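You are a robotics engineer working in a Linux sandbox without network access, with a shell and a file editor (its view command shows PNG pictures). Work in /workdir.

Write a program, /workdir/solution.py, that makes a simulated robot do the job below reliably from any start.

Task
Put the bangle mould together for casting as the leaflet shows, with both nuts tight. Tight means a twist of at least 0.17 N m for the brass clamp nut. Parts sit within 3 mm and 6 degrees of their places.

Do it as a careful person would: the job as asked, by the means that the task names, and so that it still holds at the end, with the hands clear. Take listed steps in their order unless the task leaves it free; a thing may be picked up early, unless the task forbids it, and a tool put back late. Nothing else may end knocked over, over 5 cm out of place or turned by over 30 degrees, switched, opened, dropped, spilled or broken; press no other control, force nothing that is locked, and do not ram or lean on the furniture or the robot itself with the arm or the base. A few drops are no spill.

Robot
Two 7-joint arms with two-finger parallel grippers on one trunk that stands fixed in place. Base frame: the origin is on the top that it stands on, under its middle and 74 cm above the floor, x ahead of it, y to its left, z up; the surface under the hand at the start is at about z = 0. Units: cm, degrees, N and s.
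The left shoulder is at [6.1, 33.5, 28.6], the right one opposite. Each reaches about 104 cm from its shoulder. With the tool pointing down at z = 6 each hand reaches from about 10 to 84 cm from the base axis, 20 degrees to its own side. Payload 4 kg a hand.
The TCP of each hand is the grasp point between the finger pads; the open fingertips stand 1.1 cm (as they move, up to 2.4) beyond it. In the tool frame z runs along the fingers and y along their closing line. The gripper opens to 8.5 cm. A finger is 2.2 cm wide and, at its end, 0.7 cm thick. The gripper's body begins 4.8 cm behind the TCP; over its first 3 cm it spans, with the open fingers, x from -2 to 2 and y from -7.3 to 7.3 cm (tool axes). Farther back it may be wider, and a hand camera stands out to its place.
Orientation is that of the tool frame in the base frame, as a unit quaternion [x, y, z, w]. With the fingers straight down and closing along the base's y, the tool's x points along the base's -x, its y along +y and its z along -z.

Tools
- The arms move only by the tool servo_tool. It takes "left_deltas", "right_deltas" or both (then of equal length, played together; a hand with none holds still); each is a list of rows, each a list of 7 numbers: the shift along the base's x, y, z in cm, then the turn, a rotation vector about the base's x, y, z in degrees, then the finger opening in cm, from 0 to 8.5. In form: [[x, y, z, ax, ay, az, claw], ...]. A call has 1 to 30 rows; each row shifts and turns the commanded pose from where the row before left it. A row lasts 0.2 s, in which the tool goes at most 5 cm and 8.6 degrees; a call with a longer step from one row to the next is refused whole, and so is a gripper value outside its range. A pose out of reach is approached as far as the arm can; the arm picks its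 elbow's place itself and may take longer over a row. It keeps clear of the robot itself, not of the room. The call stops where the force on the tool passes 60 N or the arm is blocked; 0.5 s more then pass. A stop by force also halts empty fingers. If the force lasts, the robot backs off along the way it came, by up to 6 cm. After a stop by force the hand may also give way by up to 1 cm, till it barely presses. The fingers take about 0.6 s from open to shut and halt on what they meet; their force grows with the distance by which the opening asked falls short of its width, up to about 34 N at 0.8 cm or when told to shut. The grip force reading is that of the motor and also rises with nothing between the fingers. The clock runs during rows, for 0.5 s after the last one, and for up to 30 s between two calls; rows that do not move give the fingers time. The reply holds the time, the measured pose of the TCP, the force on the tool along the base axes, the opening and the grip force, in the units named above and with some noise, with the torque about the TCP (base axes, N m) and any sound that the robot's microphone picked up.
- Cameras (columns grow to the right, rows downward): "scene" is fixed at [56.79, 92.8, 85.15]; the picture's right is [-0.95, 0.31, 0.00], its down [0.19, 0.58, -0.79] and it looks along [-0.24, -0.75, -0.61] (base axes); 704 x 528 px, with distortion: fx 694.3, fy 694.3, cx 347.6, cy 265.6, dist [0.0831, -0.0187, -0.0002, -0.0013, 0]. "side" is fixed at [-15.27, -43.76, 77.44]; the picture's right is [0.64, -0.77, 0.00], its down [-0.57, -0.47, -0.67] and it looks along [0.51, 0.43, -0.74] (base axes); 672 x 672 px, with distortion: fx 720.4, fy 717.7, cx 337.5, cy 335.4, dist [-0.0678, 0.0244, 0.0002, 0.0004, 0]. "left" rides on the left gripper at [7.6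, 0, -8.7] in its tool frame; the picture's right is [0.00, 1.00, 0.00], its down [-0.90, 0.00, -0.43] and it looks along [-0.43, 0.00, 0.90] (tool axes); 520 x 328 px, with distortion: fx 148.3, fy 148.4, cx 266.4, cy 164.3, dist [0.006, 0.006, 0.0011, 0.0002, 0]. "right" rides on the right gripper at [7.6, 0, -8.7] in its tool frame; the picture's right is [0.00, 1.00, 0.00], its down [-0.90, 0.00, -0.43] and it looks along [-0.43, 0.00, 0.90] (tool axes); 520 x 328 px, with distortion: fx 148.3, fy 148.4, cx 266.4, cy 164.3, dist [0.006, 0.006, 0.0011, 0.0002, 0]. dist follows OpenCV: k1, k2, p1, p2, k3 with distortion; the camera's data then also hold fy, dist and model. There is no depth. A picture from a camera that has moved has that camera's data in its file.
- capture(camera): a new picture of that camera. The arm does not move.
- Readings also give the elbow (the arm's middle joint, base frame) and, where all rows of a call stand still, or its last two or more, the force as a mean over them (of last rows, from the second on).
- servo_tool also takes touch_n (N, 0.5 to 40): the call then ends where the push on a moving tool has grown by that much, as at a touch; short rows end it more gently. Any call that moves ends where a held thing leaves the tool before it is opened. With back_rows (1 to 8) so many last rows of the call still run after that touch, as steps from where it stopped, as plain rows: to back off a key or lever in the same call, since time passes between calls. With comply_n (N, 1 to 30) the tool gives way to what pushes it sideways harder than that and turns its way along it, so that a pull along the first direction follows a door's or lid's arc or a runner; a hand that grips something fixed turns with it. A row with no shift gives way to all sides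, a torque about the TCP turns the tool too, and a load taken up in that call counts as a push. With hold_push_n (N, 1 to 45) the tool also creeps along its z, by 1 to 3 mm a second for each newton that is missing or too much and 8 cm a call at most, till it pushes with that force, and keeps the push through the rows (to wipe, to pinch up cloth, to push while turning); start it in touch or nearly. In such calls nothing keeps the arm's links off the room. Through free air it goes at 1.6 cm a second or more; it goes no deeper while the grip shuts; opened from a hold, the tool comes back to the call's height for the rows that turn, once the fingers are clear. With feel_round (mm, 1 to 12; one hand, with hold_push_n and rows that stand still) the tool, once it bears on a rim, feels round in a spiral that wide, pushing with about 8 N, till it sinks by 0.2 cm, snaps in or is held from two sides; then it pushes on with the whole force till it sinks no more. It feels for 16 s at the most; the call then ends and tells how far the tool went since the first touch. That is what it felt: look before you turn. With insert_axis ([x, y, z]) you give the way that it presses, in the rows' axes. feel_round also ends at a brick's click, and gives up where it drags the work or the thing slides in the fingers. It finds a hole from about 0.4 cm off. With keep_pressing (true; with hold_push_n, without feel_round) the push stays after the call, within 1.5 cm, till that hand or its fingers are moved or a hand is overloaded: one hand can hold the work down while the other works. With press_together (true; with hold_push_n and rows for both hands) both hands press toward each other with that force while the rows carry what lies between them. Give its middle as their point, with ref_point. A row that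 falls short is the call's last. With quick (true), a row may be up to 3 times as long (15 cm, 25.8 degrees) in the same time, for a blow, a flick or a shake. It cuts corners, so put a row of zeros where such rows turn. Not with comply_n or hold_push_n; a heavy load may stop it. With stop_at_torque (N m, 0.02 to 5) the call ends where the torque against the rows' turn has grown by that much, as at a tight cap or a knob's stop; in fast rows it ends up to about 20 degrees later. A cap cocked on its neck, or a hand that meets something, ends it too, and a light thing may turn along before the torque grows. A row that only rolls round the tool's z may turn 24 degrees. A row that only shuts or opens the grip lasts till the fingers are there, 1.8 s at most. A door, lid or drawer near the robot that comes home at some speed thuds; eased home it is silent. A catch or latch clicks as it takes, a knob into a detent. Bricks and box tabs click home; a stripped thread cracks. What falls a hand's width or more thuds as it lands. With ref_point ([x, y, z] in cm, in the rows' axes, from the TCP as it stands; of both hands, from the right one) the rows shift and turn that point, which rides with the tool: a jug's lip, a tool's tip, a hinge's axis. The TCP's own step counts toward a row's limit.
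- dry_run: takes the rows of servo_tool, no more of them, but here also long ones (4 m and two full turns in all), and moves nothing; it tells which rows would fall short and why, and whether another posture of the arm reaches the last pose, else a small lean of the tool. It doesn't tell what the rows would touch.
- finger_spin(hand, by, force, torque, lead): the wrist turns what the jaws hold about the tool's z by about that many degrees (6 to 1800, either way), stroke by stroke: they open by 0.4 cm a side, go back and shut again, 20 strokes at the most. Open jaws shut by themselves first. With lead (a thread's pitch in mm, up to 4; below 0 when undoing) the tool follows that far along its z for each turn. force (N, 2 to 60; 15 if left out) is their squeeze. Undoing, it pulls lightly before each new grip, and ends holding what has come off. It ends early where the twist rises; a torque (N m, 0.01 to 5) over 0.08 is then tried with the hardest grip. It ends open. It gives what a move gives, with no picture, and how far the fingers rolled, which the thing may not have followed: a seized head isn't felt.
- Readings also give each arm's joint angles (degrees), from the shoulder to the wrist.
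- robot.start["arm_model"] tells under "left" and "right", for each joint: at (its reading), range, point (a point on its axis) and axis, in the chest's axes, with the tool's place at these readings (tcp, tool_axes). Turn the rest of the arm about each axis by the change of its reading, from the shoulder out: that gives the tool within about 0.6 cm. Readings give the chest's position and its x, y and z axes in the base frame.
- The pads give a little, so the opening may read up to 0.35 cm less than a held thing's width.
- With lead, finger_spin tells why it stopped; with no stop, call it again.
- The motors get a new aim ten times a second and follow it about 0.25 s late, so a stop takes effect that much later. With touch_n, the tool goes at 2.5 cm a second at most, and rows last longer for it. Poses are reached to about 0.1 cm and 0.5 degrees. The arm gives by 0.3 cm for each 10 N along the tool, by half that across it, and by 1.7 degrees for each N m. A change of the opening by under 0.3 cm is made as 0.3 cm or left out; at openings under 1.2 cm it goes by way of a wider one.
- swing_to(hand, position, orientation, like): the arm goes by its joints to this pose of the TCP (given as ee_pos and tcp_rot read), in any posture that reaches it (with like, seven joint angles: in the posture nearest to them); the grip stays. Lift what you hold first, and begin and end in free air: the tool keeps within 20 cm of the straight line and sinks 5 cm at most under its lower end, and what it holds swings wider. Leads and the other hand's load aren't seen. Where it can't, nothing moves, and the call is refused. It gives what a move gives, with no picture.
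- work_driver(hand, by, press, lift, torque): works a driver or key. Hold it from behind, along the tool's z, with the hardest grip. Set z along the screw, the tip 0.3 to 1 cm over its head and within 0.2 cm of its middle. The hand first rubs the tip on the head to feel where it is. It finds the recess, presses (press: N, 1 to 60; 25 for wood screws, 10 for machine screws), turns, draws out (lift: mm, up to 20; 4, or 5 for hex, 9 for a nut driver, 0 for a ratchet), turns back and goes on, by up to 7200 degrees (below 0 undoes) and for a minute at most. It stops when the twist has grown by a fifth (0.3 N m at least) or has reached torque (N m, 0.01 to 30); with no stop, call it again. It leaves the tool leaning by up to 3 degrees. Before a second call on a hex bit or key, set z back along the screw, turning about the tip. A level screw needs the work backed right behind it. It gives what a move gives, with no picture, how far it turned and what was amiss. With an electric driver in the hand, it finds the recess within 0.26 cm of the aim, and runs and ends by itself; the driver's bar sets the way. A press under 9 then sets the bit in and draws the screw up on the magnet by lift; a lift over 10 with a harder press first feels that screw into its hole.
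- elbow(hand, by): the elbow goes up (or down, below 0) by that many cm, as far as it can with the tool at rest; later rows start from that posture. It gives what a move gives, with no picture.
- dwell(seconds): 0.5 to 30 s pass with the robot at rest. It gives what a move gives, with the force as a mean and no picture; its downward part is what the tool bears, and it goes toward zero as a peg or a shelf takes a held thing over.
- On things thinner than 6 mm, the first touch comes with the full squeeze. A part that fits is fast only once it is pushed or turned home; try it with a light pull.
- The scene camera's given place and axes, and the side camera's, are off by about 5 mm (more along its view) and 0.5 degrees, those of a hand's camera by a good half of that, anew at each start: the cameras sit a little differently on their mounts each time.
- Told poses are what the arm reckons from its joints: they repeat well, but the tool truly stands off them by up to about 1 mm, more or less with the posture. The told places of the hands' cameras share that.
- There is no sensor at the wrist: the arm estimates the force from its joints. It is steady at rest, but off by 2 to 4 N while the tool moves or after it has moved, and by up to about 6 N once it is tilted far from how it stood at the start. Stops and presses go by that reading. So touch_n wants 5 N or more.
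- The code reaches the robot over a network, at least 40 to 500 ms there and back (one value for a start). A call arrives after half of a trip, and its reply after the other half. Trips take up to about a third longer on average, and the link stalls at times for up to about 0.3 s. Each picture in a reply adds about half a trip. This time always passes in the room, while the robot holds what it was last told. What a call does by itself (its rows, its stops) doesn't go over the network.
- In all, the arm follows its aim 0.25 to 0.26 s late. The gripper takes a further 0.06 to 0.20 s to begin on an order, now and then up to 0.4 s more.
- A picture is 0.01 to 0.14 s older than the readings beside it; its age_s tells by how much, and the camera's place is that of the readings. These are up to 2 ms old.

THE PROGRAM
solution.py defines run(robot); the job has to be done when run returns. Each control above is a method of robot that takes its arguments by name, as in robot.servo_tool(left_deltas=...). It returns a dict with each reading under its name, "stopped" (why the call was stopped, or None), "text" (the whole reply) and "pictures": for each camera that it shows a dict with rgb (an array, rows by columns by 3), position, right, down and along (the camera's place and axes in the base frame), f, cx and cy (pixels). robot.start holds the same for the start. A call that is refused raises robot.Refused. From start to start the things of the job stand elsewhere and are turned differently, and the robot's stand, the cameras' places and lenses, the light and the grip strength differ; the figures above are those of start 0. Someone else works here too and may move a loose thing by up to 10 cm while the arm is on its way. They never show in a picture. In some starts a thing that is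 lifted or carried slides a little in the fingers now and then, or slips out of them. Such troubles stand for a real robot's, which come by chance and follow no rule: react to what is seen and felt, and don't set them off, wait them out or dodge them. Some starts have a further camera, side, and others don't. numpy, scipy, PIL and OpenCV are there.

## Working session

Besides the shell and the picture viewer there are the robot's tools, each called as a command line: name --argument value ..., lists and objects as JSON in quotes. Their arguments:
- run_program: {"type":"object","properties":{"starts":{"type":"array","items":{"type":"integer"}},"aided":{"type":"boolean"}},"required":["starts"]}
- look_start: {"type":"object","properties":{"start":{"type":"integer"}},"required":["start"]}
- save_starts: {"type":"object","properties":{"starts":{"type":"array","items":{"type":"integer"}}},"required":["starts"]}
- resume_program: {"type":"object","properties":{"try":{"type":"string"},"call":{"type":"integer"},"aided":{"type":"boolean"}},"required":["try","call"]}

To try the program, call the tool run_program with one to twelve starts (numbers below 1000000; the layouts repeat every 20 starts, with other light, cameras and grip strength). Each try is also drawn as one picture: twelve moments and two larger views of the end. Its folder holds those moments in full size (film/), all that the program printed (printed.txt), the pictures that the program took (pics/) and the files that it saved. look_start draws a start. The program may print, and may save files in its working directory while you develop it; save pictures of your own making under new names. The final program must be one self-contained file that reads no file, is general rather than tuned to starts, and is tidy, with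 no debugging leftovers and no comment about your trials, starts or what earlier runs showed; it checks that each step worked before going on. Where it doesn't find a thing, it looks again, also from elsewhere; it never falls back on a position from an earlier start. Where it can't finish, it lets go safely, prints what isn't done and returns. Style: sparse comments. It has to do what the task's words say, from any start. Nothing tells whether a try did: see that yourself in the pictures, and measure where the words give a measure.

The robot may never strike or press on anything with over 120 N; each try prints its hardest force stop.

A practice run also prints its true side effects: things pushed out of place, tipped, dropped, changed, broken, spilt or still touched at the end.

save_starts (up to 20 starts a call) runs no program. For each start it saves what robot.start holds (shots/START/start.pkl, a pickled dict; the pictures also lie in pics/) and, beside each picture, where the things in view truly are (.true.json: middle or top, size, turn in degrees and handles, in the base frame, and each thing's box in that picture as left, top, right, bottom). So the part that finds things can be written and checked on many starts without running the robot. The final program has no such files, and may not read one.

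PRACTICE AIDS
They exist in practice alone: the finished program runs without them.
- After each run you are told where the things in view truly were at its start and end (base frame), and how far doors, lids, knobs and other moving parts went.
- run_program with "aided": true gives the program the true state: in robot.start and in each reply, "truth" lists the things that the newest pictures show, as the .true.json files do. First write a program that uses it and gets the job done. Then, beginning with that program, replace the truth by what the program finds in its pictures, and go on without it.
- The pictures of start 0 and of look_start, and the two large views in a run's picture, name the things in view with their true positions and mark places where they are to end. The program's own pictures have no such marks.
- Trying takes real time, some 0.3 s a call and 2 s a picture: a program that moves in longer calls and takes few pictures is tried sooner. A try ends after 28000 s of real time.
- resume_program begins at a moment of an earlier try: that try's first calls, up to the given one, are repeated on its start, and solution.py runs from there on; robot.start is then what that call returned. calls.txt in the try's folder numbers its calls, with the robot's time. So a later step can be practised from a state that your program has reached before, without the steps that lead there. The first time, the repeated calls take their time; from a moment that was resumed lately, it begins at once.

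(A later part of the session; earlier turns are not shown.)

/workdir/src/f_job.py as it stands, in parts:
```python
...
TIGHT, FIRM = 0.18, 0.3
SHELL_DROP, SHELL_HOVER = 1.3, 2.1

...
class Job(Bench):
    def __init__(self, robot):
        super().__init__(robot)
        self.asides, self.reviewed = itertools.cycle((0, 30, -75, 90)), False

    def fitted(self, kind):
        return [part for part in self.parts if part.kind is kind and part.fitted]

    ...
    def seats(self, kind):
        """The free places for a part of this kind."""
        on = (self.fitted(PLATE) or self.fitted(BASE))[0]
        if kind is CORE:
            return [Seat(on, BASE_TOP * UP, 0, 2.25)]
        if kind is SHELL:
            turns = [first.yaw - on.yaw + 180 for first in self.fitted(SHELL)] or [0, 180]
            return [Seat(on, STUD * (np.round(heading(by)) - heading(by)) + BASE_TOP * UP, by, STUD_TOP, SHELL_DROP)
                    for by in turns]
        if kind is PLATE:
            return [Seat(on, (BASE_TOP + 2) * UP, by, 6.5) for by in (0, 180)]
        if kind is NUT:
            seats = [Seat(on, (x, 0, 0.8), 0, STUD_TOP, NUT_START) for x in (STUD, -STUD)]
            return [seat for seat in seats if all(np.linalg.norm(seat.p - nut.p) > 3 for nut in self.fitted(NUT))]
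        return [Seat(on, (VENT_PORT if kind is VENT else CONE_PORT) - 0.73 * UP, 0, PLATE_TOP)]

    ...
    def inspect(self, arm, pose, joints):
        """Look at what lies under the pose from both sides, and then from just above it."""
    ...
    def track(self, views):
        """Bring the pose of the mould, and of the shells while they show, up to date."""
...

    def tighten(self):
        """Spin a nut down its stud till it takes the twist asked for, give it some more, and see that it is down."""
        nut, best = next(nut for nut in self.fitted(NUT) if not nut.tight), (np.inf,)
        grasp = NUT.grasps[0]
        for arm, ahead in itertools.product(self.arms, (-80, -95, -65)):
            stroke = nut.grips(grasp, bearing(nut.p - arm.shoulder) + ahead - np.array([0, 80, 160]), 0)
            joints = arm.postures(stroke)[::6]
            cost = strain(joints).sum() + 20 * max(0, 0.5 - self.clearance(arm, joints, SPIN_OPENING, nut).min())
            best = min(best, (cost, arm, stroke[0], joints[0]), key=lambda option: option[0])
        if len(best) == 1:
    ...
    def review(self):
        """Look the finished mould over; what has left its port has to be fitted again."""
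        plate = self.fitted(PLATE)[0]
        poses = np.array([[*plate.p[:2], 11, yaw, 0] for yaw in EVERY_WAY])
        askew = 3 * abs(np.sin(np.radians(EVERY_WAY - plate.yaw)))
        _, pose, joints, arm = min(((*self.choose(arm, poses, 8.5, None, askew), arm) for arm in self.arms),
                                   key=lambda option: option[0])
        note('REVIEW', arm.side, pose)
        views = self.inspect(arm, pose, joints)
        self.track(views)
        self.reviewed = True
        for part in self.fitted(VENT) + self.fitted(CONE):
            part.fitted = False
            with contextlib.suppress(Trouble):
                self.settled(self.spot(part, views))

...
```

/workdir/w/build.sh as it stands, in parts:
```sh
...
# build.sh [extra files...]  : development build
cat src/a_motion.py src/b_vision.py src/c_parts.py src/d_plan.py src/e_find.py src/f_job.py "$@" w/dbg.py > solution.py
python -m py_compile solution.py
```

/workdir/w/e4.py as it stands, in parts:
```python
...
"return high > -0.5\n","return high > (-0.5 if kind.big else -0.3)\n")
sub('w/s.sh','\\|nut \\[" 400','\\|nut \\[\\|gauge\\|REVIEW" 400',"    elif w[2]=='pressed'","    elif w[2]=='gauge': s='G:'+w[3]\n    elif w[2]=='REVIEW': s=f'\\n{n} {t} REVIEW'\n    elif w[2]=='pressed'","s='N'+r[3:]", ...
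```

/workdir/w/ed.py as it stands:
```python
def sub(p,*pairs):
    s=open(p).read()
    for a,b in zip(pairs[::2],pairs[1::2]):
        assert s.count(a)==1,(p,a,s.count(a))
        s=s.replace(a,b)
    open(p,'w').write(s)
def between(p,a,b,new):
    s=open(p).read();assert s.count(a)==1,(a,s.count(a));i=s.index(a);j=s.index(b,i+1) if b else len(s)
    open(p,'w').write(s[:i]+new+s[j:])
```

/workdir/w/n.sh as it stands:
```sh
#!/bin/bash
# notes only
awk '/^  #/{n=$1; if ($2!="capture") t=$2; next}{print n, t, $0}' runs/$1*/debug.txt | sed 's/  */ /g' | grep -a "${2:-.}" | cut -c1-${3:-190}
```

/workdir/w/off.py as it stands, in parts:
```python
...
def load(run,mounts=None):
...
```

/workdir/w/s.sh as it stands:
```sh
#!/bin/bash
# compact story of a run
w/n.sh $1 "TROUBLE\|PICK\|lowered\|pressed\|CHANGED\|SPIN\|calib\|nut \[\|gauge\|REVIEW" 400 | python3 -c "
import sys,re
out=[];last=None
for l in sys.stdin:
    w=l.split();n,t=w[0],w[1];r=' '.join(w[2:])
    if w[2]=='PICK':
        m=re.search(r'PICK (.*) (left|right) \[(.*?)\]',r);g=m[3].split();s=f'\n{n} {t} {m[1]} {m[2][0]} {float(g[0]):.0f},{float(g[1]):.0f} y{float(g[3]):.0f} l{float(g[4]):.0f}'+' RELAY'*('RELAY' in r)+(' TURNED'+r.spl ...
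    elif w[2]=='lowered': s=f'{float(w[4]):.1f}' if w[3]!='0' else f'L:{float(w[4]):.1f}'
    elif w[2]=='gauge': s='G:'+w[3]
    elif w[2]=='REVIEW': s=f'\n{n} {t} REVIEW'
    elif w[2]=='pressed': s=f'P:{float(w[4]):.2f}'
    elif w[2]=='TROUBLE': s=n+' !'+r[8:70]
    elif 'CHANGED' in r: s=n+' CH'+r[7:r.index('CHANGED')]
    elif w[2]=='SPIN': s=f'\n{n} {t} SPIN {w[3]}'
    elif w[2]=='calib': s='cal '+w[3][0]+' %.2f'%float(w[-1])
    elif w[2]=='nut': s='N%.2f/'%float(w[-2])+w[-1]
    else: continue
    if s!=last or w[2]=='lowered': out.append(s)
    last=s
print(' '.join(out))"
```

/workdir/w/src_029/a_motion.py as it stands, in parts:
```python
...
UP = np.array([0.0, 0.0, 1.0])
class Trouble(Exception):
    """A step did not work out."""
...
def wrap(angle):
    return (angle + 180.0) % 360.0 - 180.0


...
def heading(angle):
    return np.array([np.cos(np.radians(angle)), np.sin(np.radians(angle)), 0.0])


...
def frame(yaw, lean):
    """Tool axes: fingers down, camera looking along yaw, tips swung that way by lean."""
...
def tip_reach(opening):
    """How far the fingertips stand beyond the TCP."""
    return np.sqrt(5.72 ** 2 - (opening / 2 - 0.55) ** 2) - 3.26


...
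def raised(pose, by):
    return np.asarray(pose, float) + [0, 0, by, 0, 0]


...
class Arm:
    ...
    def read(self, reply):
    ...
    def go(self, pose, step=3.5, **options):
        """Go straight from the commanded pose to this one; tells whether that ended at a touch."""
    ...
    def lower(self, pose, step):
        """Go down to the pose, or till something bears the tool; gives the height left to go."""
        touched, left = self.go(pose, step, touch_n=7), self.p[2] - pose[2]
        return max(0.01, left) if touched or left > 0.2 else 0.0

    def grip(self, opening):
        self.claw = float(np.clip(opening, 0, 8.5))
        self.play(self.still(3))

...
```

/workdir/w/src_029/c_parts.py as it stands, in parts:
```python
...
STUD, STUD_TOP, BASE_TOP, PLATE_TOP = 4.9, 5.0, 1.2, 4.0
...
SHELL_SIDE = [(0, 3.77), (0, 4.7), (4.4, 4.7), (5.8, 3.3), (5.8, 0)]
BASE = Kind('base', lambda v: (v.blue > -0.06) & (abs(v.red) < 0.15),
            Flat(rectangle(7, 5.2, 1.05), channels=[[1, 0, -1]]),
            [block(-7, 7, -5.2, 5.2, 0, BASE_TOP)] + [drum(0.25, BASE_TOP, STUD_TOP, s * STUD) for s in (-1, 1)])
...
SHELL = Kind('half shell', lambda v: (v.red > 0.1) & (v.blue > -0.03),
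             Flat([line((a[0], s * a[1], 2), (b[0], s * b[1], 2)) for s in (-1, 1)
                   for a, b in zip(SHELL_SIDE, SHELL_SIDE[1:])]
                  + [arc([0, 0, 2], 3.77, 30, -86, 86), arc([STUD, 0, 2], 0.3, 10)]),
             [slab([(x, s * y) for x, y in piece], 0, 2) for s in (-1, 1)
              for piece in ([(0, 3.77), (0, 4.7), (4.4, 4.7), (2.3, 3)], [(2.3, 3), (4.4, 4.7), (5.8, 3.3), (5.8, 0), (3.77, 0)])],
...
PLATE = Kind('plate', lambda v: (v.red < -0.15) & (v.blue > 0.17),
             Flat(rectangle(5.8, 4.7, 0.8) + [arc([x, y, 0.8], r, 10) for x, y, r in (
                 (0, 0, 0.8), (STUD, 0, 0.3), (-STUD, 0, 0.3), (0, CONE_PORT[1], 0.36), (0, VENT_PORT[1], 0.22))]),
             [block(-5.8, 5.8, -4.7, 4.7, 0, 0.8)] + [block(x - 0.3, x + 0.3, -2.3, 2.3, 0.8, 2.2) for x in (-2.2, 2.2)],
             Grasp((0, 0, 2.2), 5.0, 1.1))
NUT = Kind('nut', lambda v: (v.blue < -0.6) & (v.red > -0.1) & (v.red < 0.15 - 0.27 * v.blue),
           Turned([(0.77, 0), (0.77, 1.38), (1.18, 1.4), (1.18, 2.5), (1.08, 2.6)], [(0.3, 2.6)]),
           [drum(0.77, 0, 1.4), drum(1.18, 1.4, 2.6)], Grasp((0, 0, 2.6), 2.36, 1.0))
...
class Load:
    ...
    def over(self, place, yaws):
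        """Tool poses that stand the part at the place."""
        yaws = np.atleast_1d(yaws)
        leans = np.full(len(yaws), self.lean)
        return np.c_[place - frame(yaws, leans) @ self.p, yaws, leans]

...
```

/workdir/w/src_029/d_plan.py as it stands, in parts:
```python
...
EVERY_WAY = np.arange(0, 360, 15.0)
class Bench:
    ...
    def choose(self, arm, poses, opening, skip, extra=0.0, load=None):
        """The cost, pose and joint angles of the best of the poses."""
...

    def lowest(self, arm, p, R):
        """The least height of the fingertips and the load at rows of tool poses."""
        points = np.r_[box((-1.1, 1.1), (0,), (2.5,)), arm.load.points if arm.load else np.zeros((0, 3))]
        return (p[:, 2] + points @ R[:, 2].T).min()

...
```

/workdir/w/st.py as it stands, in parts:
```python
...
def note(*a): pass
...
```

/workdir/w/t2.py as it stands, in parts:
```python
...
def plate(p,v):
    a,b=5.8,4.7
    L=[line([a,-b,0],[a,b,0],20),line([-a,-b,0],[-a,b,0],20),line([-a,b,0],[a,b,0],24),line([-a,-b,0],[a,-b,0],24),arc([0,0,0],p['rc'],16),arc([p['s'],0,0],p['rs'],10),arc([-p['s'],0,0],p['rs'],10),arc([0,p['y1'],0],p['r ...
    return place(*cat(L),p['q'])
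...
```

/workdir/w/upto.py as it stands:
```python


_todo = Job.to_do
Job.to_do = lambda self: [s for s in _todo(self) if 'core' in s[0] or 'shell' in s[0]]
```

```bash
cd /workdir; python - <<'E'
exec(open('w/ed.py').read())
sub('src/f_job.py',
"        self.asides, self.reviewed = itertools.cycle((0, 30, -75, 90)), False\n",
"        self.asides, self.reviewed, self.nudges = itertools.cycle((0, 30, -75, 90)), False, 0\n",
"    def tighten(self):\n",'''    def twist(self, shell):
        return wrap(2 * (shell.yaw - self.fitted(BASE)[0].yaw)) / 2

    def crooked(self):
        """Whether a shell stands askew on its stud while it can still be turned."""
        limit = min(2 + self.nudges / 2, 5)
        return not self.fitted(PLATE) and any(abs(self.twist(shell)) > limit for shell in self.fitted(SHELL))

    def square(self):
        """Push the side of the shell that stands most askew back into line, with the shut fingers."""
        shell, base = max(self.fitted(SHELL), key=lambda shell: abs(self.twist(shell))), self.fitted(BASE)[0]
        along, centre, poses = shell.yaw - self.twist(shell), base.p, []
        way, self.nudges = along + 90 * np.sign(self.twist(shell)), self.nudges + 1
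        for ahead, lean in itertools.product((1, -1), range(-30, 31, 10)):
            attitude, overhang = (way + 90 - 90 * ahead, lean), 0.7 * np.tan(np.radians(max(0, -ahead * lean)))
            corner = centre + heading(along) - (SHELL_SIDE[1][1] + RUN_UP + overhang) * heading(way) + 2.5 * UP
            poses.append(np.r_[corner - frame(*attitude) @ [-1.1 * ahead, 0, tip_reach(0)], attitude])
        arm, pose, joints = self.handiest(np.array(poses), 0, abs(np.array(poses)[:, 4]) / 8)
        note('SQUARE', arm.side, pose, [round(self.twist(shell), 1) for shell in self.fitted(SHELL)])
        self.track(self.inspect(arm, pose, joints))
        if np.linalg.norm(base.p - centre) < 0.5:
            pose = pose + np.r_[base.p - centre, 0, 0]
            arm.grip(0)
            arm.go(np.r_[pose[:2], arm.aim[2:]], 2.0)
            if not arm.lower(pose, 0.5):
                arm.go(pose + np.r_[RUN_UP * heading(way), 0, 0], 0.15)
            arm.go(raised(pose, 5), 1.0)
            arm.claw = 8.5
            self.track(self.inspect(arm, pose, joints))
        if self.crooked():
            raise Trouble('the shells stand askew')

    def tighten(self):
''',
"SHELL_DROP, SHELL_HOVER = 1.3, 2.1","SHELL_DROP, SHELL_HOVER, RUN_UP = 1.3, 2.1, 1.5",
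'''        askew = 3 * abs(np.sin(np.radians(EVERY_WAY - plate.yaw)))
        _, pose, joints, arm = min(((*self.choose(arm, poses, 8.5, None, askew), arm) for arm in self.arms),
                                   key=lambda option: option[0])
''','''        arm, pose, joints = self.handiest(poses, 8.5, 3 * abs(np.sin(np.radians(EVERY_WAY - plate.yaw))))
''',
'''            if kind is NUT:
                steps +=''','''            if kind is SHELL and self.crooked():
                steps.append(('square the shells', self.square))
            if kind is NUT:
                steps +=''')
sub('src/d_plan.py','''    def lowest(self, arm''','''    def handiest(self, poses, opening, extra):
        """The hand, pose and joint angles that serve best for one of the poses."""
        cost, pose, joints, arm = min(((*self.choose(arm, poses, opening, None, extra), arm) for arm in self.arms),
                                      key=lambda option: option[0])
        if not np.isfinite(cost):
            raise Trouble('no hand gets to the mould')
        return arm, pose, joints

    def lowest(self, arm''')
E
sed -i 's/if .core. in s\[0\] or .shell. in s\[0\]/if "core" in s[0] or "shell" in s[0]/' w/upto.py; cat w/upto.py
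cat > w/twist.py <<'E'


_rock = Job.rock
def _twisted(self, arm, seat, place, yaw):
    _rock(self, arm, seat, place, yaw)
    if self.fitted(SHELL):
        by = np.random.default_rng(int(abs(self.robot.start['left_ee_pos'][1]) * 100)).choice([-7, -5, -3.5, 3.5, 5, 7])
        note('TWISTED', by)
        stud = place + (STUD + 0.03) * heading(seat.yaw); tw = by - wrap(2 * seat.turned) / 2
        arm.go(arm.load.over(stud - STUD * heading(seat.yaw + tw) + SHELL_DROP * UP, yaw + tw)[0], 0.2)
Job.rock = _twisted
E
bash w/build.sh w/upto.py w/twist.py
```

```text
_todo = Job.to_do
Job.to_do = lambda self: [s for s in _todo(self) if "core" in s[0] or "shell" in s[0]]
```

run_program --starts '[44,45,46,47,50,51,52,58]'

```text
start 44: the program ran to its end; ended at 324 s after 175 calls; force stops 0; side effects: none; picture: runs/037_start44/film.png
truly, at the start (base frame, cm): mould base plate middle [31.7, 2.6, 2.5], turned -13.0 degrees; mould core middle [24.0, 18.4, 3.2], turned -37.0 degrees; pink half shell middle [34.6, 30.9, 1.5], turned -87.0 degrees; pink half shell middle [35.1, 20.6, 1.5], turned 93.0 degrees; blue mould plate middle [35.6, -17.8, 1.6], turned -85.0 degrees; orange pouring cone middle [24.9, -22.5, 1.6], turned 17.0 degrees; green vent tube middle [21.5, -34.0, 2.0], turned -166.0 degrees; brass clamp nut middle [34.6, -33.2, 1.3], turned -25.0 degrees; brass clamp nut middle [29.6, -32.3, 1.3], turned -16.0 degrees; leaflet middle [56.3, 6.6, 13.3], turned -90.0 degrees; grey felt tray middle [30.8, 25.6, 0.6], turned -87.0 degrees; black felt tray middle [31.6, -18.1, 0.9], turned -85.0 degrees
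truly, at the end (base frame, cm): mould base plate middle [31.7, 2.6, 2.5], turned -13.0 degrees; mould core middle [31.7, 2.6, 3.9], turned -37.0 degrees; pink half shell middle [28.7, 3.2, 2.2], turned 167.0 degrees; pink half shell middle [34.6, 1.9, 2.2], turned -11.0 degrees; blue mould plate middle [35.6, -17.8, 1.6], turned -85.0 degrees; orange pouring cone middle [24.9, -22.5, 1.6], turned 17.0 degrees; green vent tube middle [21.5, -34.0, 2.0], turned -166.0 degrees; brass clamp nut middle [34.6, -33.2, 1.3], turned -25.0 degrees; brass clamp nut middle [29.6, -32.3, 1.3], turned -16.0 degrees; grey felt tray middle [30.8, 25.6, 0.6], turned -87.0 degrees; black felt tray middle [31.6, -18.1, 0.9], turned -85.0 degrees; leaflet middle [56.3, 6.6, 13.3], turned -90.0 degrees
The mould is put together and both nuts are tight.

start 45: the program ran to its end; ended at 372 s after 189 calls; force stops 0; side effects: none; picture: runs/037_start45/film.png
truly, at the start (base frame, cm): mould base plate middle [24.9, 7.3, 2.5], turned -123.0 degrees; mould core middle [18.5, 28.3, 3.2], turned 2.0 degrees; pink half shell middle [28.9, 35.6, 1.5], turned -84.0 degrees; pink half shell middle [30.0, 25.3, 1.5], turned 96.0 degrees; blue mould plate middle [29.8, -15.0, 1.6], turned -90.0 degrees; orange pouring cone middle [25.3, -29.7, 2.1], turned 40.0 degrees; green vent tube middle [28.5, -6.6, 2.5], turned 84.0 degrees; brass clamp nut middle [16.3, -5.8, 1.8], turned 48.0 degrees; brass clamp nut middle [30.9, -28.5, 1.3], turned 40.0 degrees; leaflet middle [51.6, 15.0, 13.3], turned -90.0 degrees; black felt tray middle [25.8, -15.0, 0.9], turned -90.0 degrees; grey felt tray middle [25.4, 30.0, 0.6], turned -84.0 degrees
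truly, at the end (base frame, cm): mould base plate middle [24.9, 7.3, 2.5], turned -122.0 degrees; mould core middle [24.9, 7.3, 3.9], turned -43.0 degrees; pink half shell middle [23.2, 4.9, 2.2], turned -122.0 degrees; pink half shell middle [26.5, 9.8, 2.2], turned 57.0 degrees; blue mould plate middle [29.8, -15.0, 1.6], turned -90.0 degrees; orange pouring cone middle [25.3, -29.7, 2.1], turned 40.0 degrees; green vent tube middle [28.5, -6.6, 2.5], turned 84.0 degrees; brass clamp nut middle [16.3, -5.8, 1.8], turned 48.0 degrees; brass clamp nut middle [30.9, -28.5, 1.3], turned 40.0 degrees; grey felt tray middle [25.4, 30.0, 0.6], turned -84.0 degrees; black felt tray middle [25.8, -15.0, 0.9], turned -90.0 degrees; leaflet middle [51.6, 15.0, 13.3], turned -90.0 degrees
The mould is put together and both nuts are tight.

start 46: the program ran to its end; ended at 484 s after 221 calls; force stops 0; side effects: none; picture: runs/037_start46/film.png
truly, at the start (base frame, cm): mould base plate middle [32.6, 5.5, 2.5], turned 5.0 degrees; mould core middle [28.0, 28.5, 3.2], turned -89.0 degrees; pink half shell middle [38.1, 33.8, 1.5], turned -89.0 degrees; pink half shell middle [38.3, 23.5, 1.5], turned 91.0 degrees; blue mould plate middle [38.3, -12.6, 1.6], turned -107.0 degrees; orange pouring cone middle [29.0, -8.8, 3.1], turned -88.0 degrees; green vent tube middle [29.6, -29.5, 2.0], turned -103.0 degrees; brass clamp nut middle [41.4, -24.4, 1.8], turned 24.0 degrees; brass clamp nut middle [34.0, -23.2, 1.8], turned 148.0 degrees; leaflet middle [61.8, 10.4, 13.3], turned -88.0 degrees; grey felt tray middle [34.2, 28.6, 0.6], turned -89.0 degrees; black felt tray middle [36.7, -15.0, 0.9], turned -88.0 degrees
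truly, at the end (base frame, cm): mould base plate middle [32.6, 5.4, 2.5], turned 5.0 degrees; mould core middle [32.7, 5.4, 3.9], turned -168.0 degrees; pink half shell middle [29.7, 5.1, 2.2], turned -175.0 degrees; pink half shell middle [35.6, 5.8, 2.2], turned 6.0 degrees; blue mould plate middle [38.3, -12.6, 1.6], turned -107.0 degrees; orange pouring cone middle [29.0, -8.8, 3.1], turned -88.0 degrees; green vent tube middle [29.6, -29.5, 2.0], turned -103.0 degrees; brass clamp nut middle [41.4, -24.4, 1.8], turned 24.0 degrees; brass clamp nut middle [34.0, -23.2, 1.8], turned 148.0 degrees; grey felt tray middle [34.2, 28.6, 0.6], turned -89.0 degrees; black felt tray middle [36.7, -15.0, 0.9], turned -88.0 degrees; leaflet middle [61.8, 10.4, 13.3], turned -88.0 degrees
The mould is put together and both nuts are tight.

start 47: the program ran to its end; ended at 353 s after 170 calls; force stops 0; side effects: none; picture: runs/037_start47/film.png
truly, at the start (base frame, cm): mould base plate middle [37.2, -1.5, 2.5], turned 103.0 degrees; mould core middle [29.6, 21.0, 3.2], turned -90.0 degrees; pink half shell middle [39.8, 26.2, 1.5], turned -90.0 degrees; pink half shell middle [39.8, 15.8, 1.5], turned 90.0 degrees; blue mould plate middle [39.8, -25.0, 1.6], turned -90.0 degrees; orange pouring cone middle [28.3, -18.5, 3.1], turned -90.0 degrees; green vent tube middle [31.3, -22.4, 2.5], turned -78.0 degrees; brass clamp nut middle [31.9, -27.0, 1.8], turned 155.0 degrees; brass clamp nut middle [38.4, -34.0, 1.8], turned 63.0 degrees; leaflet middle [61.9, -4.8, 13.3], turned -88.0 degrees; grey felt tray middle [35.8, 21.0, 0.6], turned -90.0 degrees; black felt tray middle [35.8, -25.0, 0.9], turned -90.0 degrees
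truly, at the end (base frame, cm): mould base plate middle [37.2, -1.5, 2.5], turned 103.0 degrees; mould core middle [37.2, -1.5, 3.9], turned -60.0 degrees; pink half shell middle [37.8, -4.4, 2.2], turned -78.0 degrees; pink half shell middle [36.6, 1.4, 2.2], turned 102.0 degrees; blue mould plate middle [39.8, -25.0, 1.6], turned -90.0 degrees; orange pouring cone middle [28.3, -18.5, 3.1], turned -90.0 degrees; green vent tube middle [31.3, -22.4, 2.5], turned -78.0 degrees; brass clamp nut middle [31.9, -27.0, 1.8], turned 155.0 degrees; brass clamp nut middle [38.4, -34.0, 1.8], turned 63.0 degrees; black felt tray middle [35.8, -25.0, 0.9], turned -90.0 degrees; grey felt tray middle [35.8, 21.0, 0.6], turned -90.0 degrees
The mould is put together and both nuts are tight.

start 50: the program ran to its end; ended at 486 s after 259 calls; force stops 0; side effects: none; picture: runs/037_start50/film.png
truly, at the start (base frame, cm): mould base plate middle [19.9, 4.7, 2.5], turned 104.0 degrees; mould core middle [18.8, 24.2, 3.2], turned 38.0 degrees; pink half shell middle [29.8, 31.2, 1.5], turned -90.0 degrees; pink half shell middle [30.0, 18.5, 1.5], turned 90.0 degrees; blue mould plate middle [29.3, -14.5, 1.6], turned -11.0 degrees; orange pouring cone middle [18.1, -11.8, 3.1], turned -88.0 degrees; green vent tube middle [18.7, -34.3, 2.0], turned 132.0 degrees; brass clamp nut middle [27.8, -32.2, 1.3], turned -95.0 degrees; brass clamp nut middle [20.7, -26.2, 1.8], turned -88.0 degrees; leaflet middle [50.5, 11.5, 13.3], turned -87.0 degrees; grey felt tray middle [25.8, 26.0, 0.6], turned -90.0 degrees; black felt tray middle [25.7, -18.1, 0.9], turned -88.0 degrees
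truly, at the end (base frame, cm): mould base plate middle [19.9, 4.7, 2.5], turned 104.0 degrees; mould core middle [20.0, 4.8, 3.9], turned 8.0 degrees; pink half shell middle [20.7, 1.8, 2.2], turned -79.0 degrees; pink half shell middle [19.2, 7.6, 2.2], turned 102.0 degrees; blue mould plate middle [29.3, -14.5, 1.6], turned -11.0 degrees; orange pouring cone middle [18.1, -11.8, 3.1], turned -88.0 degrees; green vent tube middle [18.7, -34.3, 2.0], turned 132.0 degrees; brass clamp nut middle [27.8, -32.2, 1.3], turned -95.0 degrees; brass clamp nut middle [20.7, -26.2, 1.8], turned -88.0 degrees; grey felt tray middle [25.8, 26.0, 0.6], turned -90.0 degrees; black felt tray middle [25.7, -18.1, 0.9], turned -88.0 degrees; leaflet middle [50.5, 11.5, 13.3], turned -87.0 degrees
The mould is put together and both nuts are tight.

start 51: the program ran to its end; ended at 427 s after 207 calls; force stops 0; side effects: none; picture: runs/037_start51/film.png
truly, at the start (base frame, cm): mould base plate middle [18.9, 6.7, 2.5], turned -54.0 degrees; mould core middle [18.6, 31.7, 3.2], turned -97.0 degrees; pink half shell middle [29.4, 35.6, 1.5], turned -97.0 degrees; pink half shell middle [28.1, 25.3, 1.5], turned 83.0 degrees; blue mould plate middle [29.8, -15.0, 1.6], turned -90.0 degrees; orange pouring cone middle [17.3, -29.6, 2.1], turned -31.0 degrees; green vent tube middle [20.3, -28.0, 0.6], turned -6.0 degrees; brass clamp nut middle [21.2, -22.3, 1.8], turned 27.0 degrees; brass clamp nut middle [22.1, -13.2, 1.8], turned -130.0 degrees; leaflet middle [52.8, 6.8, 13.3], turned -91.0 degrees; black felt tray middle [25.8, -15.0, 0.9], turned -90.0 degrees; grey felt tray middle [24.8, 30.9, 0.6], turned -97.0 degrees
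truly, at the end (base frame, cm): mould base plate middle [18.9, 6.7, 2.5], turned -54.0 degrees; mould core middle [18.9, 6.7, 3.9], turned -157.0 degrees; pink half shell middle [20.6, 4.2, 2.2], turned -52.0 degrees; pink half shell middle [17.2, 9.1, 2.2], turned 129.0 degrees; blue mould plate middle [29.8, -15.0, 1.6], turned -90.0 degrees; orange pouring cone middle [17.3, -29.6, 2.1], turned -31.0 degrees; green vent tube middle [20.3, -28.0, 0.6], turned -6.0 degrees; brass clamp nut middle [21.2, -22.3, 1.8], turned 27.0 degrees; brass clamp nut middle [22.1, -13.2, 1.8], turned -130.0 degrees; grey felt tray middle [24.8, 30.9, 0.6], turned -97.0 degrees; black felt tray middle [25.8, -15.0, 0.9], turned -90.0 degrees; leaflet middle [52.8, 6.8, 13.3], turned -91.0 degrees
The mould is put together and both nuts are tight.

start 52: the program ran to its end; ended at 376 s after 170 calls; force stops 0; side effects: none; picture: runs/037_start52/film.png
truly, at the start (base frame, cm): mould base plate middle [23.9, 8.8, 2.5], turned 175.0 degrees; mould core middle [18.6, 34.8, 3.2], turned 153.0 degrees; pink half shell middle [29.5, 33.9, 1.5], turned -84.0 degrees; pink half shell middle [30.6, 23.6, 1.5], turned 96.0 degrees; blue mould plate middle [29.8, -15.0, 1.6], turned -90.0 degrees; orange pouring cone middle [17.0, -29.9, 2.1], turned 106.0 degrees; green vent tube middle [27.9, -24.9, 2.5], turned -38.0 degrees; brass clamp nut middle [24.6, -6.3, 1.8], turned 95.0 degrees; brass clamp nut middle [28.7, -29.5, 1.3], turned -40.0 degrees; leaflet middle [51.0, -0.3, 13.3], turned -92.0 degrees; black felt tray middle [25.8, -15.0, 0.9], turned -90.0 degrees; grey felt tray middle [26.0, 28.3, 0.6], turned -84.0 degrees
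truly, at the end (base frame, cm): mould base plate middle [23.9, 8.8, 2.5], turned 175.0 degrees; mould core middle [23.9, 8.8, 3.9], turned 78.0 degrees; pink half shell middle [20.9, 9.0, 2.2], turned 175.0 degrees; pink half shell middle [26.9, 8.4, 2.2], turned -3.0 degrees; blue mould plate middle [29.8, -15.0, 1.6], turned -90.0 degrees; orange pouring cone middle [17.0, -29.9, 2.1], turned 106.0 degrees; green vent tube middle [27.9, -24.9, 2.5], turned -38.0 degrees; brass clamp nut middle [24.6, -6.3, 1.8], turned 95.0 degrees; brass clamp nut middle [28.7, -29.5, 1.3], turned -40.0 degrees; grey felt tray middle [26.0, 28.3, 0.6], turned -84.0 degrees; black felt tray middle [25.8, -15.0, 0.9], turned -90.0 degrees; leaflet middle [51.0, -0.3, 13.3], turned -92.0 degrees
The mould is put together and both nuts are tight.

start 58: the program ran to its end; ended at 421 s after 208 calls; force stops 0; side effects: none; picture: runs/037_start58/film.png
truly, at the start (base frame, cm): mould base plate middle [21.2, 4.2, 2.5], turned -73.0 degrees; mould core middle [18.5, 22.3, 3.2], turned 38.0 degrees; pink half shell middle [29.8, 31.2, 1.5], turned -90.0 degrees; pink half shell middle [29.8, 20.8, 1.5], turned 90.0 degrees; blue mould plate middle [29.8, -20.0, 1.6], turned -90.0 degrees; orange pouring cone middle [18.3, -13.5, 3.1], turned -90.0 degrees; green vent tube middle [22.1, -21.0, 2.5], turned -146.0 degrees; brass clamp nut middle [18.3, -28.3, 1.8], turned -64.0 degrees; brass clamp nut middle [23.4, -35.0, 1.3], turned -53.0 degrees; leaflet middle [52.0, -1.3, 13.3], turned -94.0 degrees; black felt tray middle [25.8, -20.0, 0.9], turned -90.0 degrees; grey felt tray middle [25.8, 26.0, 0.6], turned -90.0 degrees
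truly, at the end (base frame, cm): mould base plate middle [21.2, 4.2, 2.5], turned -73.0 degrees; mould core middle [21.2, 4.2, 3.9], turned 23.0 degrees; pink half shell middle [22.1, 1.3, 2.2], turned -72.0 degrees; pink half shell middle [20.2, 7.0, 2.2], turned 108.0 degrees; blue mould plate middle [29.8, -20.0, 1.6], turned -90.0 degrees; orange pouring cone middle [18.3, -13.5, 3.1], turned -90.0 degrees; green vent tube middle [22.1, -21.0, 2.5], turned -146.0 degrees; brass clamp nut middle [18.3, -28.3, 1.8], turned -64.0 degrees; brass clamp nut middle [23.4, -35.0, 1.3], turned -53.0 degrees; grey felt tray middle [25.8, 26.0, 0.6], turned -90.0 degrees; black felt tray middle [25.8, -20.0, 0.9], turned -90.0 degrees; leaflet middle [52.0, -1.3, 13.3], turned -94.0 degrees
The mould is put together and both nuts are tight.
```

```bash
cd /workdir; for d in runs/037*; do echo $d; bash w/n.sh ${d#runs/} "TWISTED\|SQUARE\|pressed\|TROUBLE\|GAVE\| shell \[.* m" 130 | grep -av "locate\|PLACE\|PICK" | awk '/TWISTED/{c=1} c'; done
```

```text
runs/037_start44
#143 274.2 TWISTED 5.0
#148 282.7 pressed 0 0.48999843253227127
#155 289.8 shell [ 0.09 -0.36 1.2 ] 4.41 m0.85
#155 289.8 shell [-0.09 0.15 1.2 ] 2.56 m0.84
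#155 289.8 SQUARE right [ 32.4 9.95 4.93 256.7 0. ] [np.float64(4.5), np.float64(2.6)]
#162 301.5 shell [ 0.06 -0.42 1.2 ] 4.26 m0.85
#162 301.5 shell [-0.09 0.09 1.2 ] 2.39 m0.88
#173 318.0 shell [0.08 0.05 1.2 ] -0.20 m0.86
#173 318.0 shell [-0.08 0.1 1.2 ] 2.41 m0.86
runs/037_start45
#140 286.4 TWISTED -3.5
#145 295.2 pressed 0 0.5298885695726421
#152 303.0 shell [-0.03 0.35 1.2 ] -3.65 m0.79
#152 303.0 shell [-0.08 -0.17 1.2 ] -3.27 m0.79
#152 303.0 SQUARE right [ 19.2 12.13 4.93 -32.59 0. ] [np.float64(-3.5), np.float64(-3.3)]
#159 316.6 shell [-0.07 0.34 1.2 ] -2.77 m0.76
#159 316.6 shell [-0.03 -0.14 1.2 ] -3.24 m0.78
#170 333.8 shell [0.01 0.01 1.2 ] -0.14 m0.72
#170 333.8 shell [-0.04 -0.14 1.2 ] -3.18 m0.72
#170 333.8 TROUBLE the shells stand askew
#170 333.8 SQUARE right [ 30.55 2.59 4.93 -212.4 0. ] [np.float64(-0.1), np.float64(-3.2)]
#176 347.0 shell [ 0.02 -0.09 1.2 ] -0.57 m0.76
#176 347.0 shell [-0.04 -0.18 1.2 ] -2.95 m0.75
#187 364.2 shell [ 0.01 -0.1 1.2 ] -0.69 m0.70
#187 364.2 shell [-0.03 0.04 1.2 ] 0.33 m0.69
runs/037_start46
#171 389.3 TWISTED 7.0
#176 400.0 pressed 0 0.11394209411348921
#183 409.2 shell [0.05 0.51 1.2 ] 6.91 m0.83
#183 409.2 shell [ 0.14 -0.42 1.2 ] 5.78 m0.81
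#183 409.2 SQUARE right [ 31. 12.62 4.93 -85.11 0. ] [np.float64(7.0), np.float64(5.8)]
#190 423.1 shell [0.1 0.53 1.2 ] 6.54 m0.70
#190 423.1 shell [ 0.1 -0.4 1.2] 5.73 m0.76
#201 443.5 shell [-0.05 -0.06 1.2 ] 0.26 m0.75
#201 443.5 shell [ 0.1 -0.23 1.2 ] 2.98 m0.72
#201 443.5 TROUBLE the shells stand askew
#201 443.5 SQUARE left [34.26 -1.81 4.93 95.04 0. ] [np.float64(0.3), np.float64(3.0)]
#208 457.3 shell [-0.08 -0.08 1.2 ] 0.41 m0.85
#208 457.3 shell [ 0.11 -0.26 1.2 ] 3.03 m0.85
#219 477.7 shell [-0.08 -0.1 1.2 ] 0.23 m0.88
#219 477.7 shell [ 0.11 -0.01 1.2 ] 0.85 m0.88
runs/037_start47
#139 299.5 TWISTED -3.5
#144 308.8 pressed 0 0.5900776127317675
#151 317.5 shell [0.05 0.32 1.2 ] -3.12 m0.80
#151 317.5 shell [-0.08 -0. 1.2 ] -1.30 m0.82
#151 317.5 SQUARE left [ 29.77 -2.13 4.93 192.75 0. ] [np.float64(-3.1), np.float64(-1.3)]
#157 326.3 shell [0.08 0.32 1.2 ] -3.20 m0.79
#157 326.3 shell [-0.06 -0.01 1.2 ] -1.51 m0.82
#168 345.8 shell [ 0.05 -0.01 1.2 ] -0.69 m0.74
#168 345.8 shell [-0.11 -0.01 1.2 ] -1.49 m0.73
runs/037_start50
#192 385.8 TWISTED -5.0
#197 394.5 pressed 0 0.08101013721715944
#205 402.9 shell [0.08 0.37 1.2 ] -4.74 m0.84
#205 402.9 shell [-0.08 -0.22 1.2 ] -3.18 m0.88
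#205 402.9 SQUARE right [ 13.22 4.07 5.16 194.22 20. ] [np.float64(-5.0), np.float64(-3.2)]
#212 416.8 shell [0.09 0.3 1.2 ] -4.42 m0.76
#212 416.8 shell [-0.08 -0.31 1.2 ] -2.63 m0.80
#223 434.6 shell [0.1 0.12 1.2 ] -2.68 m0.81
#223 434.6 shell [-0.1 -0.21 1.2 ] -2.98 m0.80
#223 434.6 TROUBLE the shells stand askew
#223 434.6 SQUARE right [ 27.16 5.6 4.93 -165.89 0. ] [np.float64(-2.7), np.float64(-3.0)]
#229 440.8 shell [0.02 0.29 1.2 ] -2.63 m0.85
#229 440.8 shell [-0.12 -0.02 1.2 ] -2.97 m0.82
#240 457.8 shell [0.07 0.12 1.2 ] -2.38 m0.82
#240 457.8 shell [-0.06 -0.19 1.2 ] -3.45 m0.77
#240 457.8 TROUBLE the shells stand askew
#240 457.8 SQUARE right [ 27.17 5.67 4.93 -165.71 0. ] [np.float64(-2.4), np.float64(-3.5)]
#246 463.5 shell [0.03 0.32 1.2 ] -2.83 m0.85
#246 463.5 shell [-0.12 -0.01 1.2 ] -2.95 m0.81
#257 480.7 shell [0.07 0.13 1.2 ] -2.47 m0.83
#257 480.7 shell [-0.08 -0.2 1.2 ] -3.39 m0.80
runs/037_start51
#140 310.6 TWISTED 7.0
#145 320.2 pressed 0 0.46007339414208825
#153 330.2 shell [-0.03 -0.64 1.2 ] 6.59 m0.76
#153 330.2 shell [-0.11 0.35 1.2 ] 5.14 m0.89
#153 330.2 SQUARE right [ 24.32 11.79 4.93 215.58 0. ] [np.float64(6.7), np.float64(5.1)]
#160 346.9 shell [-0.05 -0.43 1.2 ] 6.45 m0.67
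#160 346.9 shell [-0.1 0.53 1.2 ] 5.46 m0.75
#171 366.2 shell [-0.06 -0.08 1.2 ] 3.30 m0.68
#171 366.2 shell [-0.14 0.52 1.2 ] 5.70 m0.69
#171 366.2 TROUBLE the shells stand askew
#171 366.2 SQUARE right [ 14.47 2.32 5.16 215.43 30. ] [np.float64(3.3), np.float64(5.7)]
#177 374.3 shell [ 0.02 -0.29 1.2 ] 4.63 m0.76
#177 374.3 shell [-0.12 0.41 1.2 ] 5.93 m0.76
#188 393.0 shell [ 0.01 -0.31 1.2 ] 4.00 m0.71
#188 393.0 shell [-0.11 0.12 1.2 ] 2.70 m0.81
#188 393.0 TROUBLE the shells stand askew
#188 393.0 SQUARE right [ 24.18 11.7 4.93 215.55 0. ] [np.float64(4.0), np.float64(2.7)]
#194 401.6 shell [-0.04 -0.1 1.2 ] 3.54 m0.75
#194 401.6 shell [-0.11 0.31 1.2 ] 2.86 m0.77
#205 420.6 shell [-0. 0.03 1.2 ] 2.07 m0.75
#205 420.6 shell [-0.08 0.28 1.2 ] 2.63 m0.74
runs/037_start52
#138 312.6 TWISTED 7.0
#143 322.6 pressed 0 0.45001531669374284
#150 331.9 shell [-0.01 -0.61 1.2 ] 8.07 m0.83
#150 331.9 shell [-0.1 0.33 1.2 ] 4.39 m0.83
#150 331.9 SQUARE right [ 23.52 16.18 4.93 -95.14 0. ] [np.float64(8.1), np.float64(4.4)]
#157 346.0 shell [-0.01 -0.69 1.2 ] 8.11 m0.81
#157 346.0 shell [-0.13 0.25 1.2 ] 4.38 m0.87
#168 366.0 shell [0.09 0.05 1.2 ] -0.24 m0.84
#168 366.0 shell [-0.12 0.17 1.2 ] 2.12 m0.78
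runs/037_start58
#142 309.3 TWISTED 7.0
#147 318.7 pressed 0 0.38001794224965213
#154 327.0 shell [-0. 0.53 1.2 ] 6.33 m0.86
#154 327.0 shell [ 0.06 -0.36 1.2 ] 5.58 m0.78
#154 327.0 SQUARE right [ 15. 1.44 5.16 196.8 20. ] [np.float64(6.4), np.float64(5.6)]
#161 342.0 shell [0.02 0.52 1.2 ] 6.84 m0.80
#161 342.0 shell [ 0.06 -0.38 1.2 ] 5.27 m0.72
#172 361.7 shell [-0.13 0.21 1.2 ] 3.63 m0.77
#172 361.7 shell [ 0.13 -0.69 1.2 ] 7.20 m0.71
#172 361.7 TROUBLE the shells stand askew
#172 361.7 SQUARE right [ 27.85 7.29 4.93 196.76 0. ] [np.float64(3.6), np.float64(7.2)]
#178 369.2 shell [-0.11 0.19 1.2 ] 3.48 m0.90
#178 369.2 shell [ 0.12 -0.69 1.2 ] 7.25 m0.83
#189 388.2 shell [-0.12 0.49 1.2 ] 3.96 m0.83
#189 388.2 shell [0.05 0.21 1.2 ] 0.25 m0.85
#189 388.2 TROUBLE the shells stand askew
#189 388.2 SQUARE right [ 14.9 1.39 5.09 196.49 10. ] [np.float64(4.0), np.float64(0.3)]
#195 395.6 shell [-0.15 0.33 1.2 ] 3.38 m0.82
#195 395.6 shell [0.02 0.01 1.2 ] 0.78 m0.78
#206 414.7 shell [-0.13 0.03 1.2 ] 1.56 m0.84
#206 414.7 shell [0.03 0.03 1.2 ] 0.71 m0.78
```

```bash
cd /workdir; python - <<'E'
exec(open('w/ed.py').read())
sub('src/f_job.py',"arm.go(pose + np.r_[RUN_UP * heading(way), 0, 0], 0.15)","arm.go(pose + np.r_[(RUN_UP + 0.08 + abs(pose[4]) / 200) * heading(way), 0, 0], 0.15)",
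"[round(self.twist(shell), 1) for shell in self.fitted(SHELL)]","np.array([self.twist(shell) for shell in self.fitted(SHELL)])")
E
sed -i 's/\\|REVIEW"/\\|REVIEW\\|SQUARE"/; s/    elif w\[2\]==.REVIEW.: s=/    elif w[2]=="SQUARE": s=n+" SQ"+r[r.rindex("["):]\n&/' w/s.sh; sed -i "s/w\[2\]==\"SQUARE\": s=n+\" SQ\"+r\[r.rindex(\"\[\"):\]/w[2]=='SQUARE': s=n+' SQ'+r[r.rindex('['):]/" w/s.sh; bash w/s.sh 037_start50; bash w/build.sh
```

```text
cal l 0.31 cal r 0.96 cal l 0.97 
#55 160.1 core l 19,24 y150 l20 L:0.0 
#89 234.1 half shell l 33,31 y225 l0 TURNED45 #109 CH [ 0. -0. 0.29] 2.1 0.80  L:0.2 0.0 P:0.23 
#131 308.3 half shell l 29,26 y181 l5 #155 CH [0.03 0. 0.37] -1.7 0.82  L:0.3 0.3 0.3 0.3 0.3 0.3 0.3 0.3 0.0 P:0.08 #205 SQ[np.float64(-5.0), np.float64(-3.2)] #223 !the shells stand askew #223 SQ[np.float64(-2.7), np.float64(-3.0)] #240 !the shells stand askew #240 SQ[np.float64(-2.4), np.float64(-3.5)]
```

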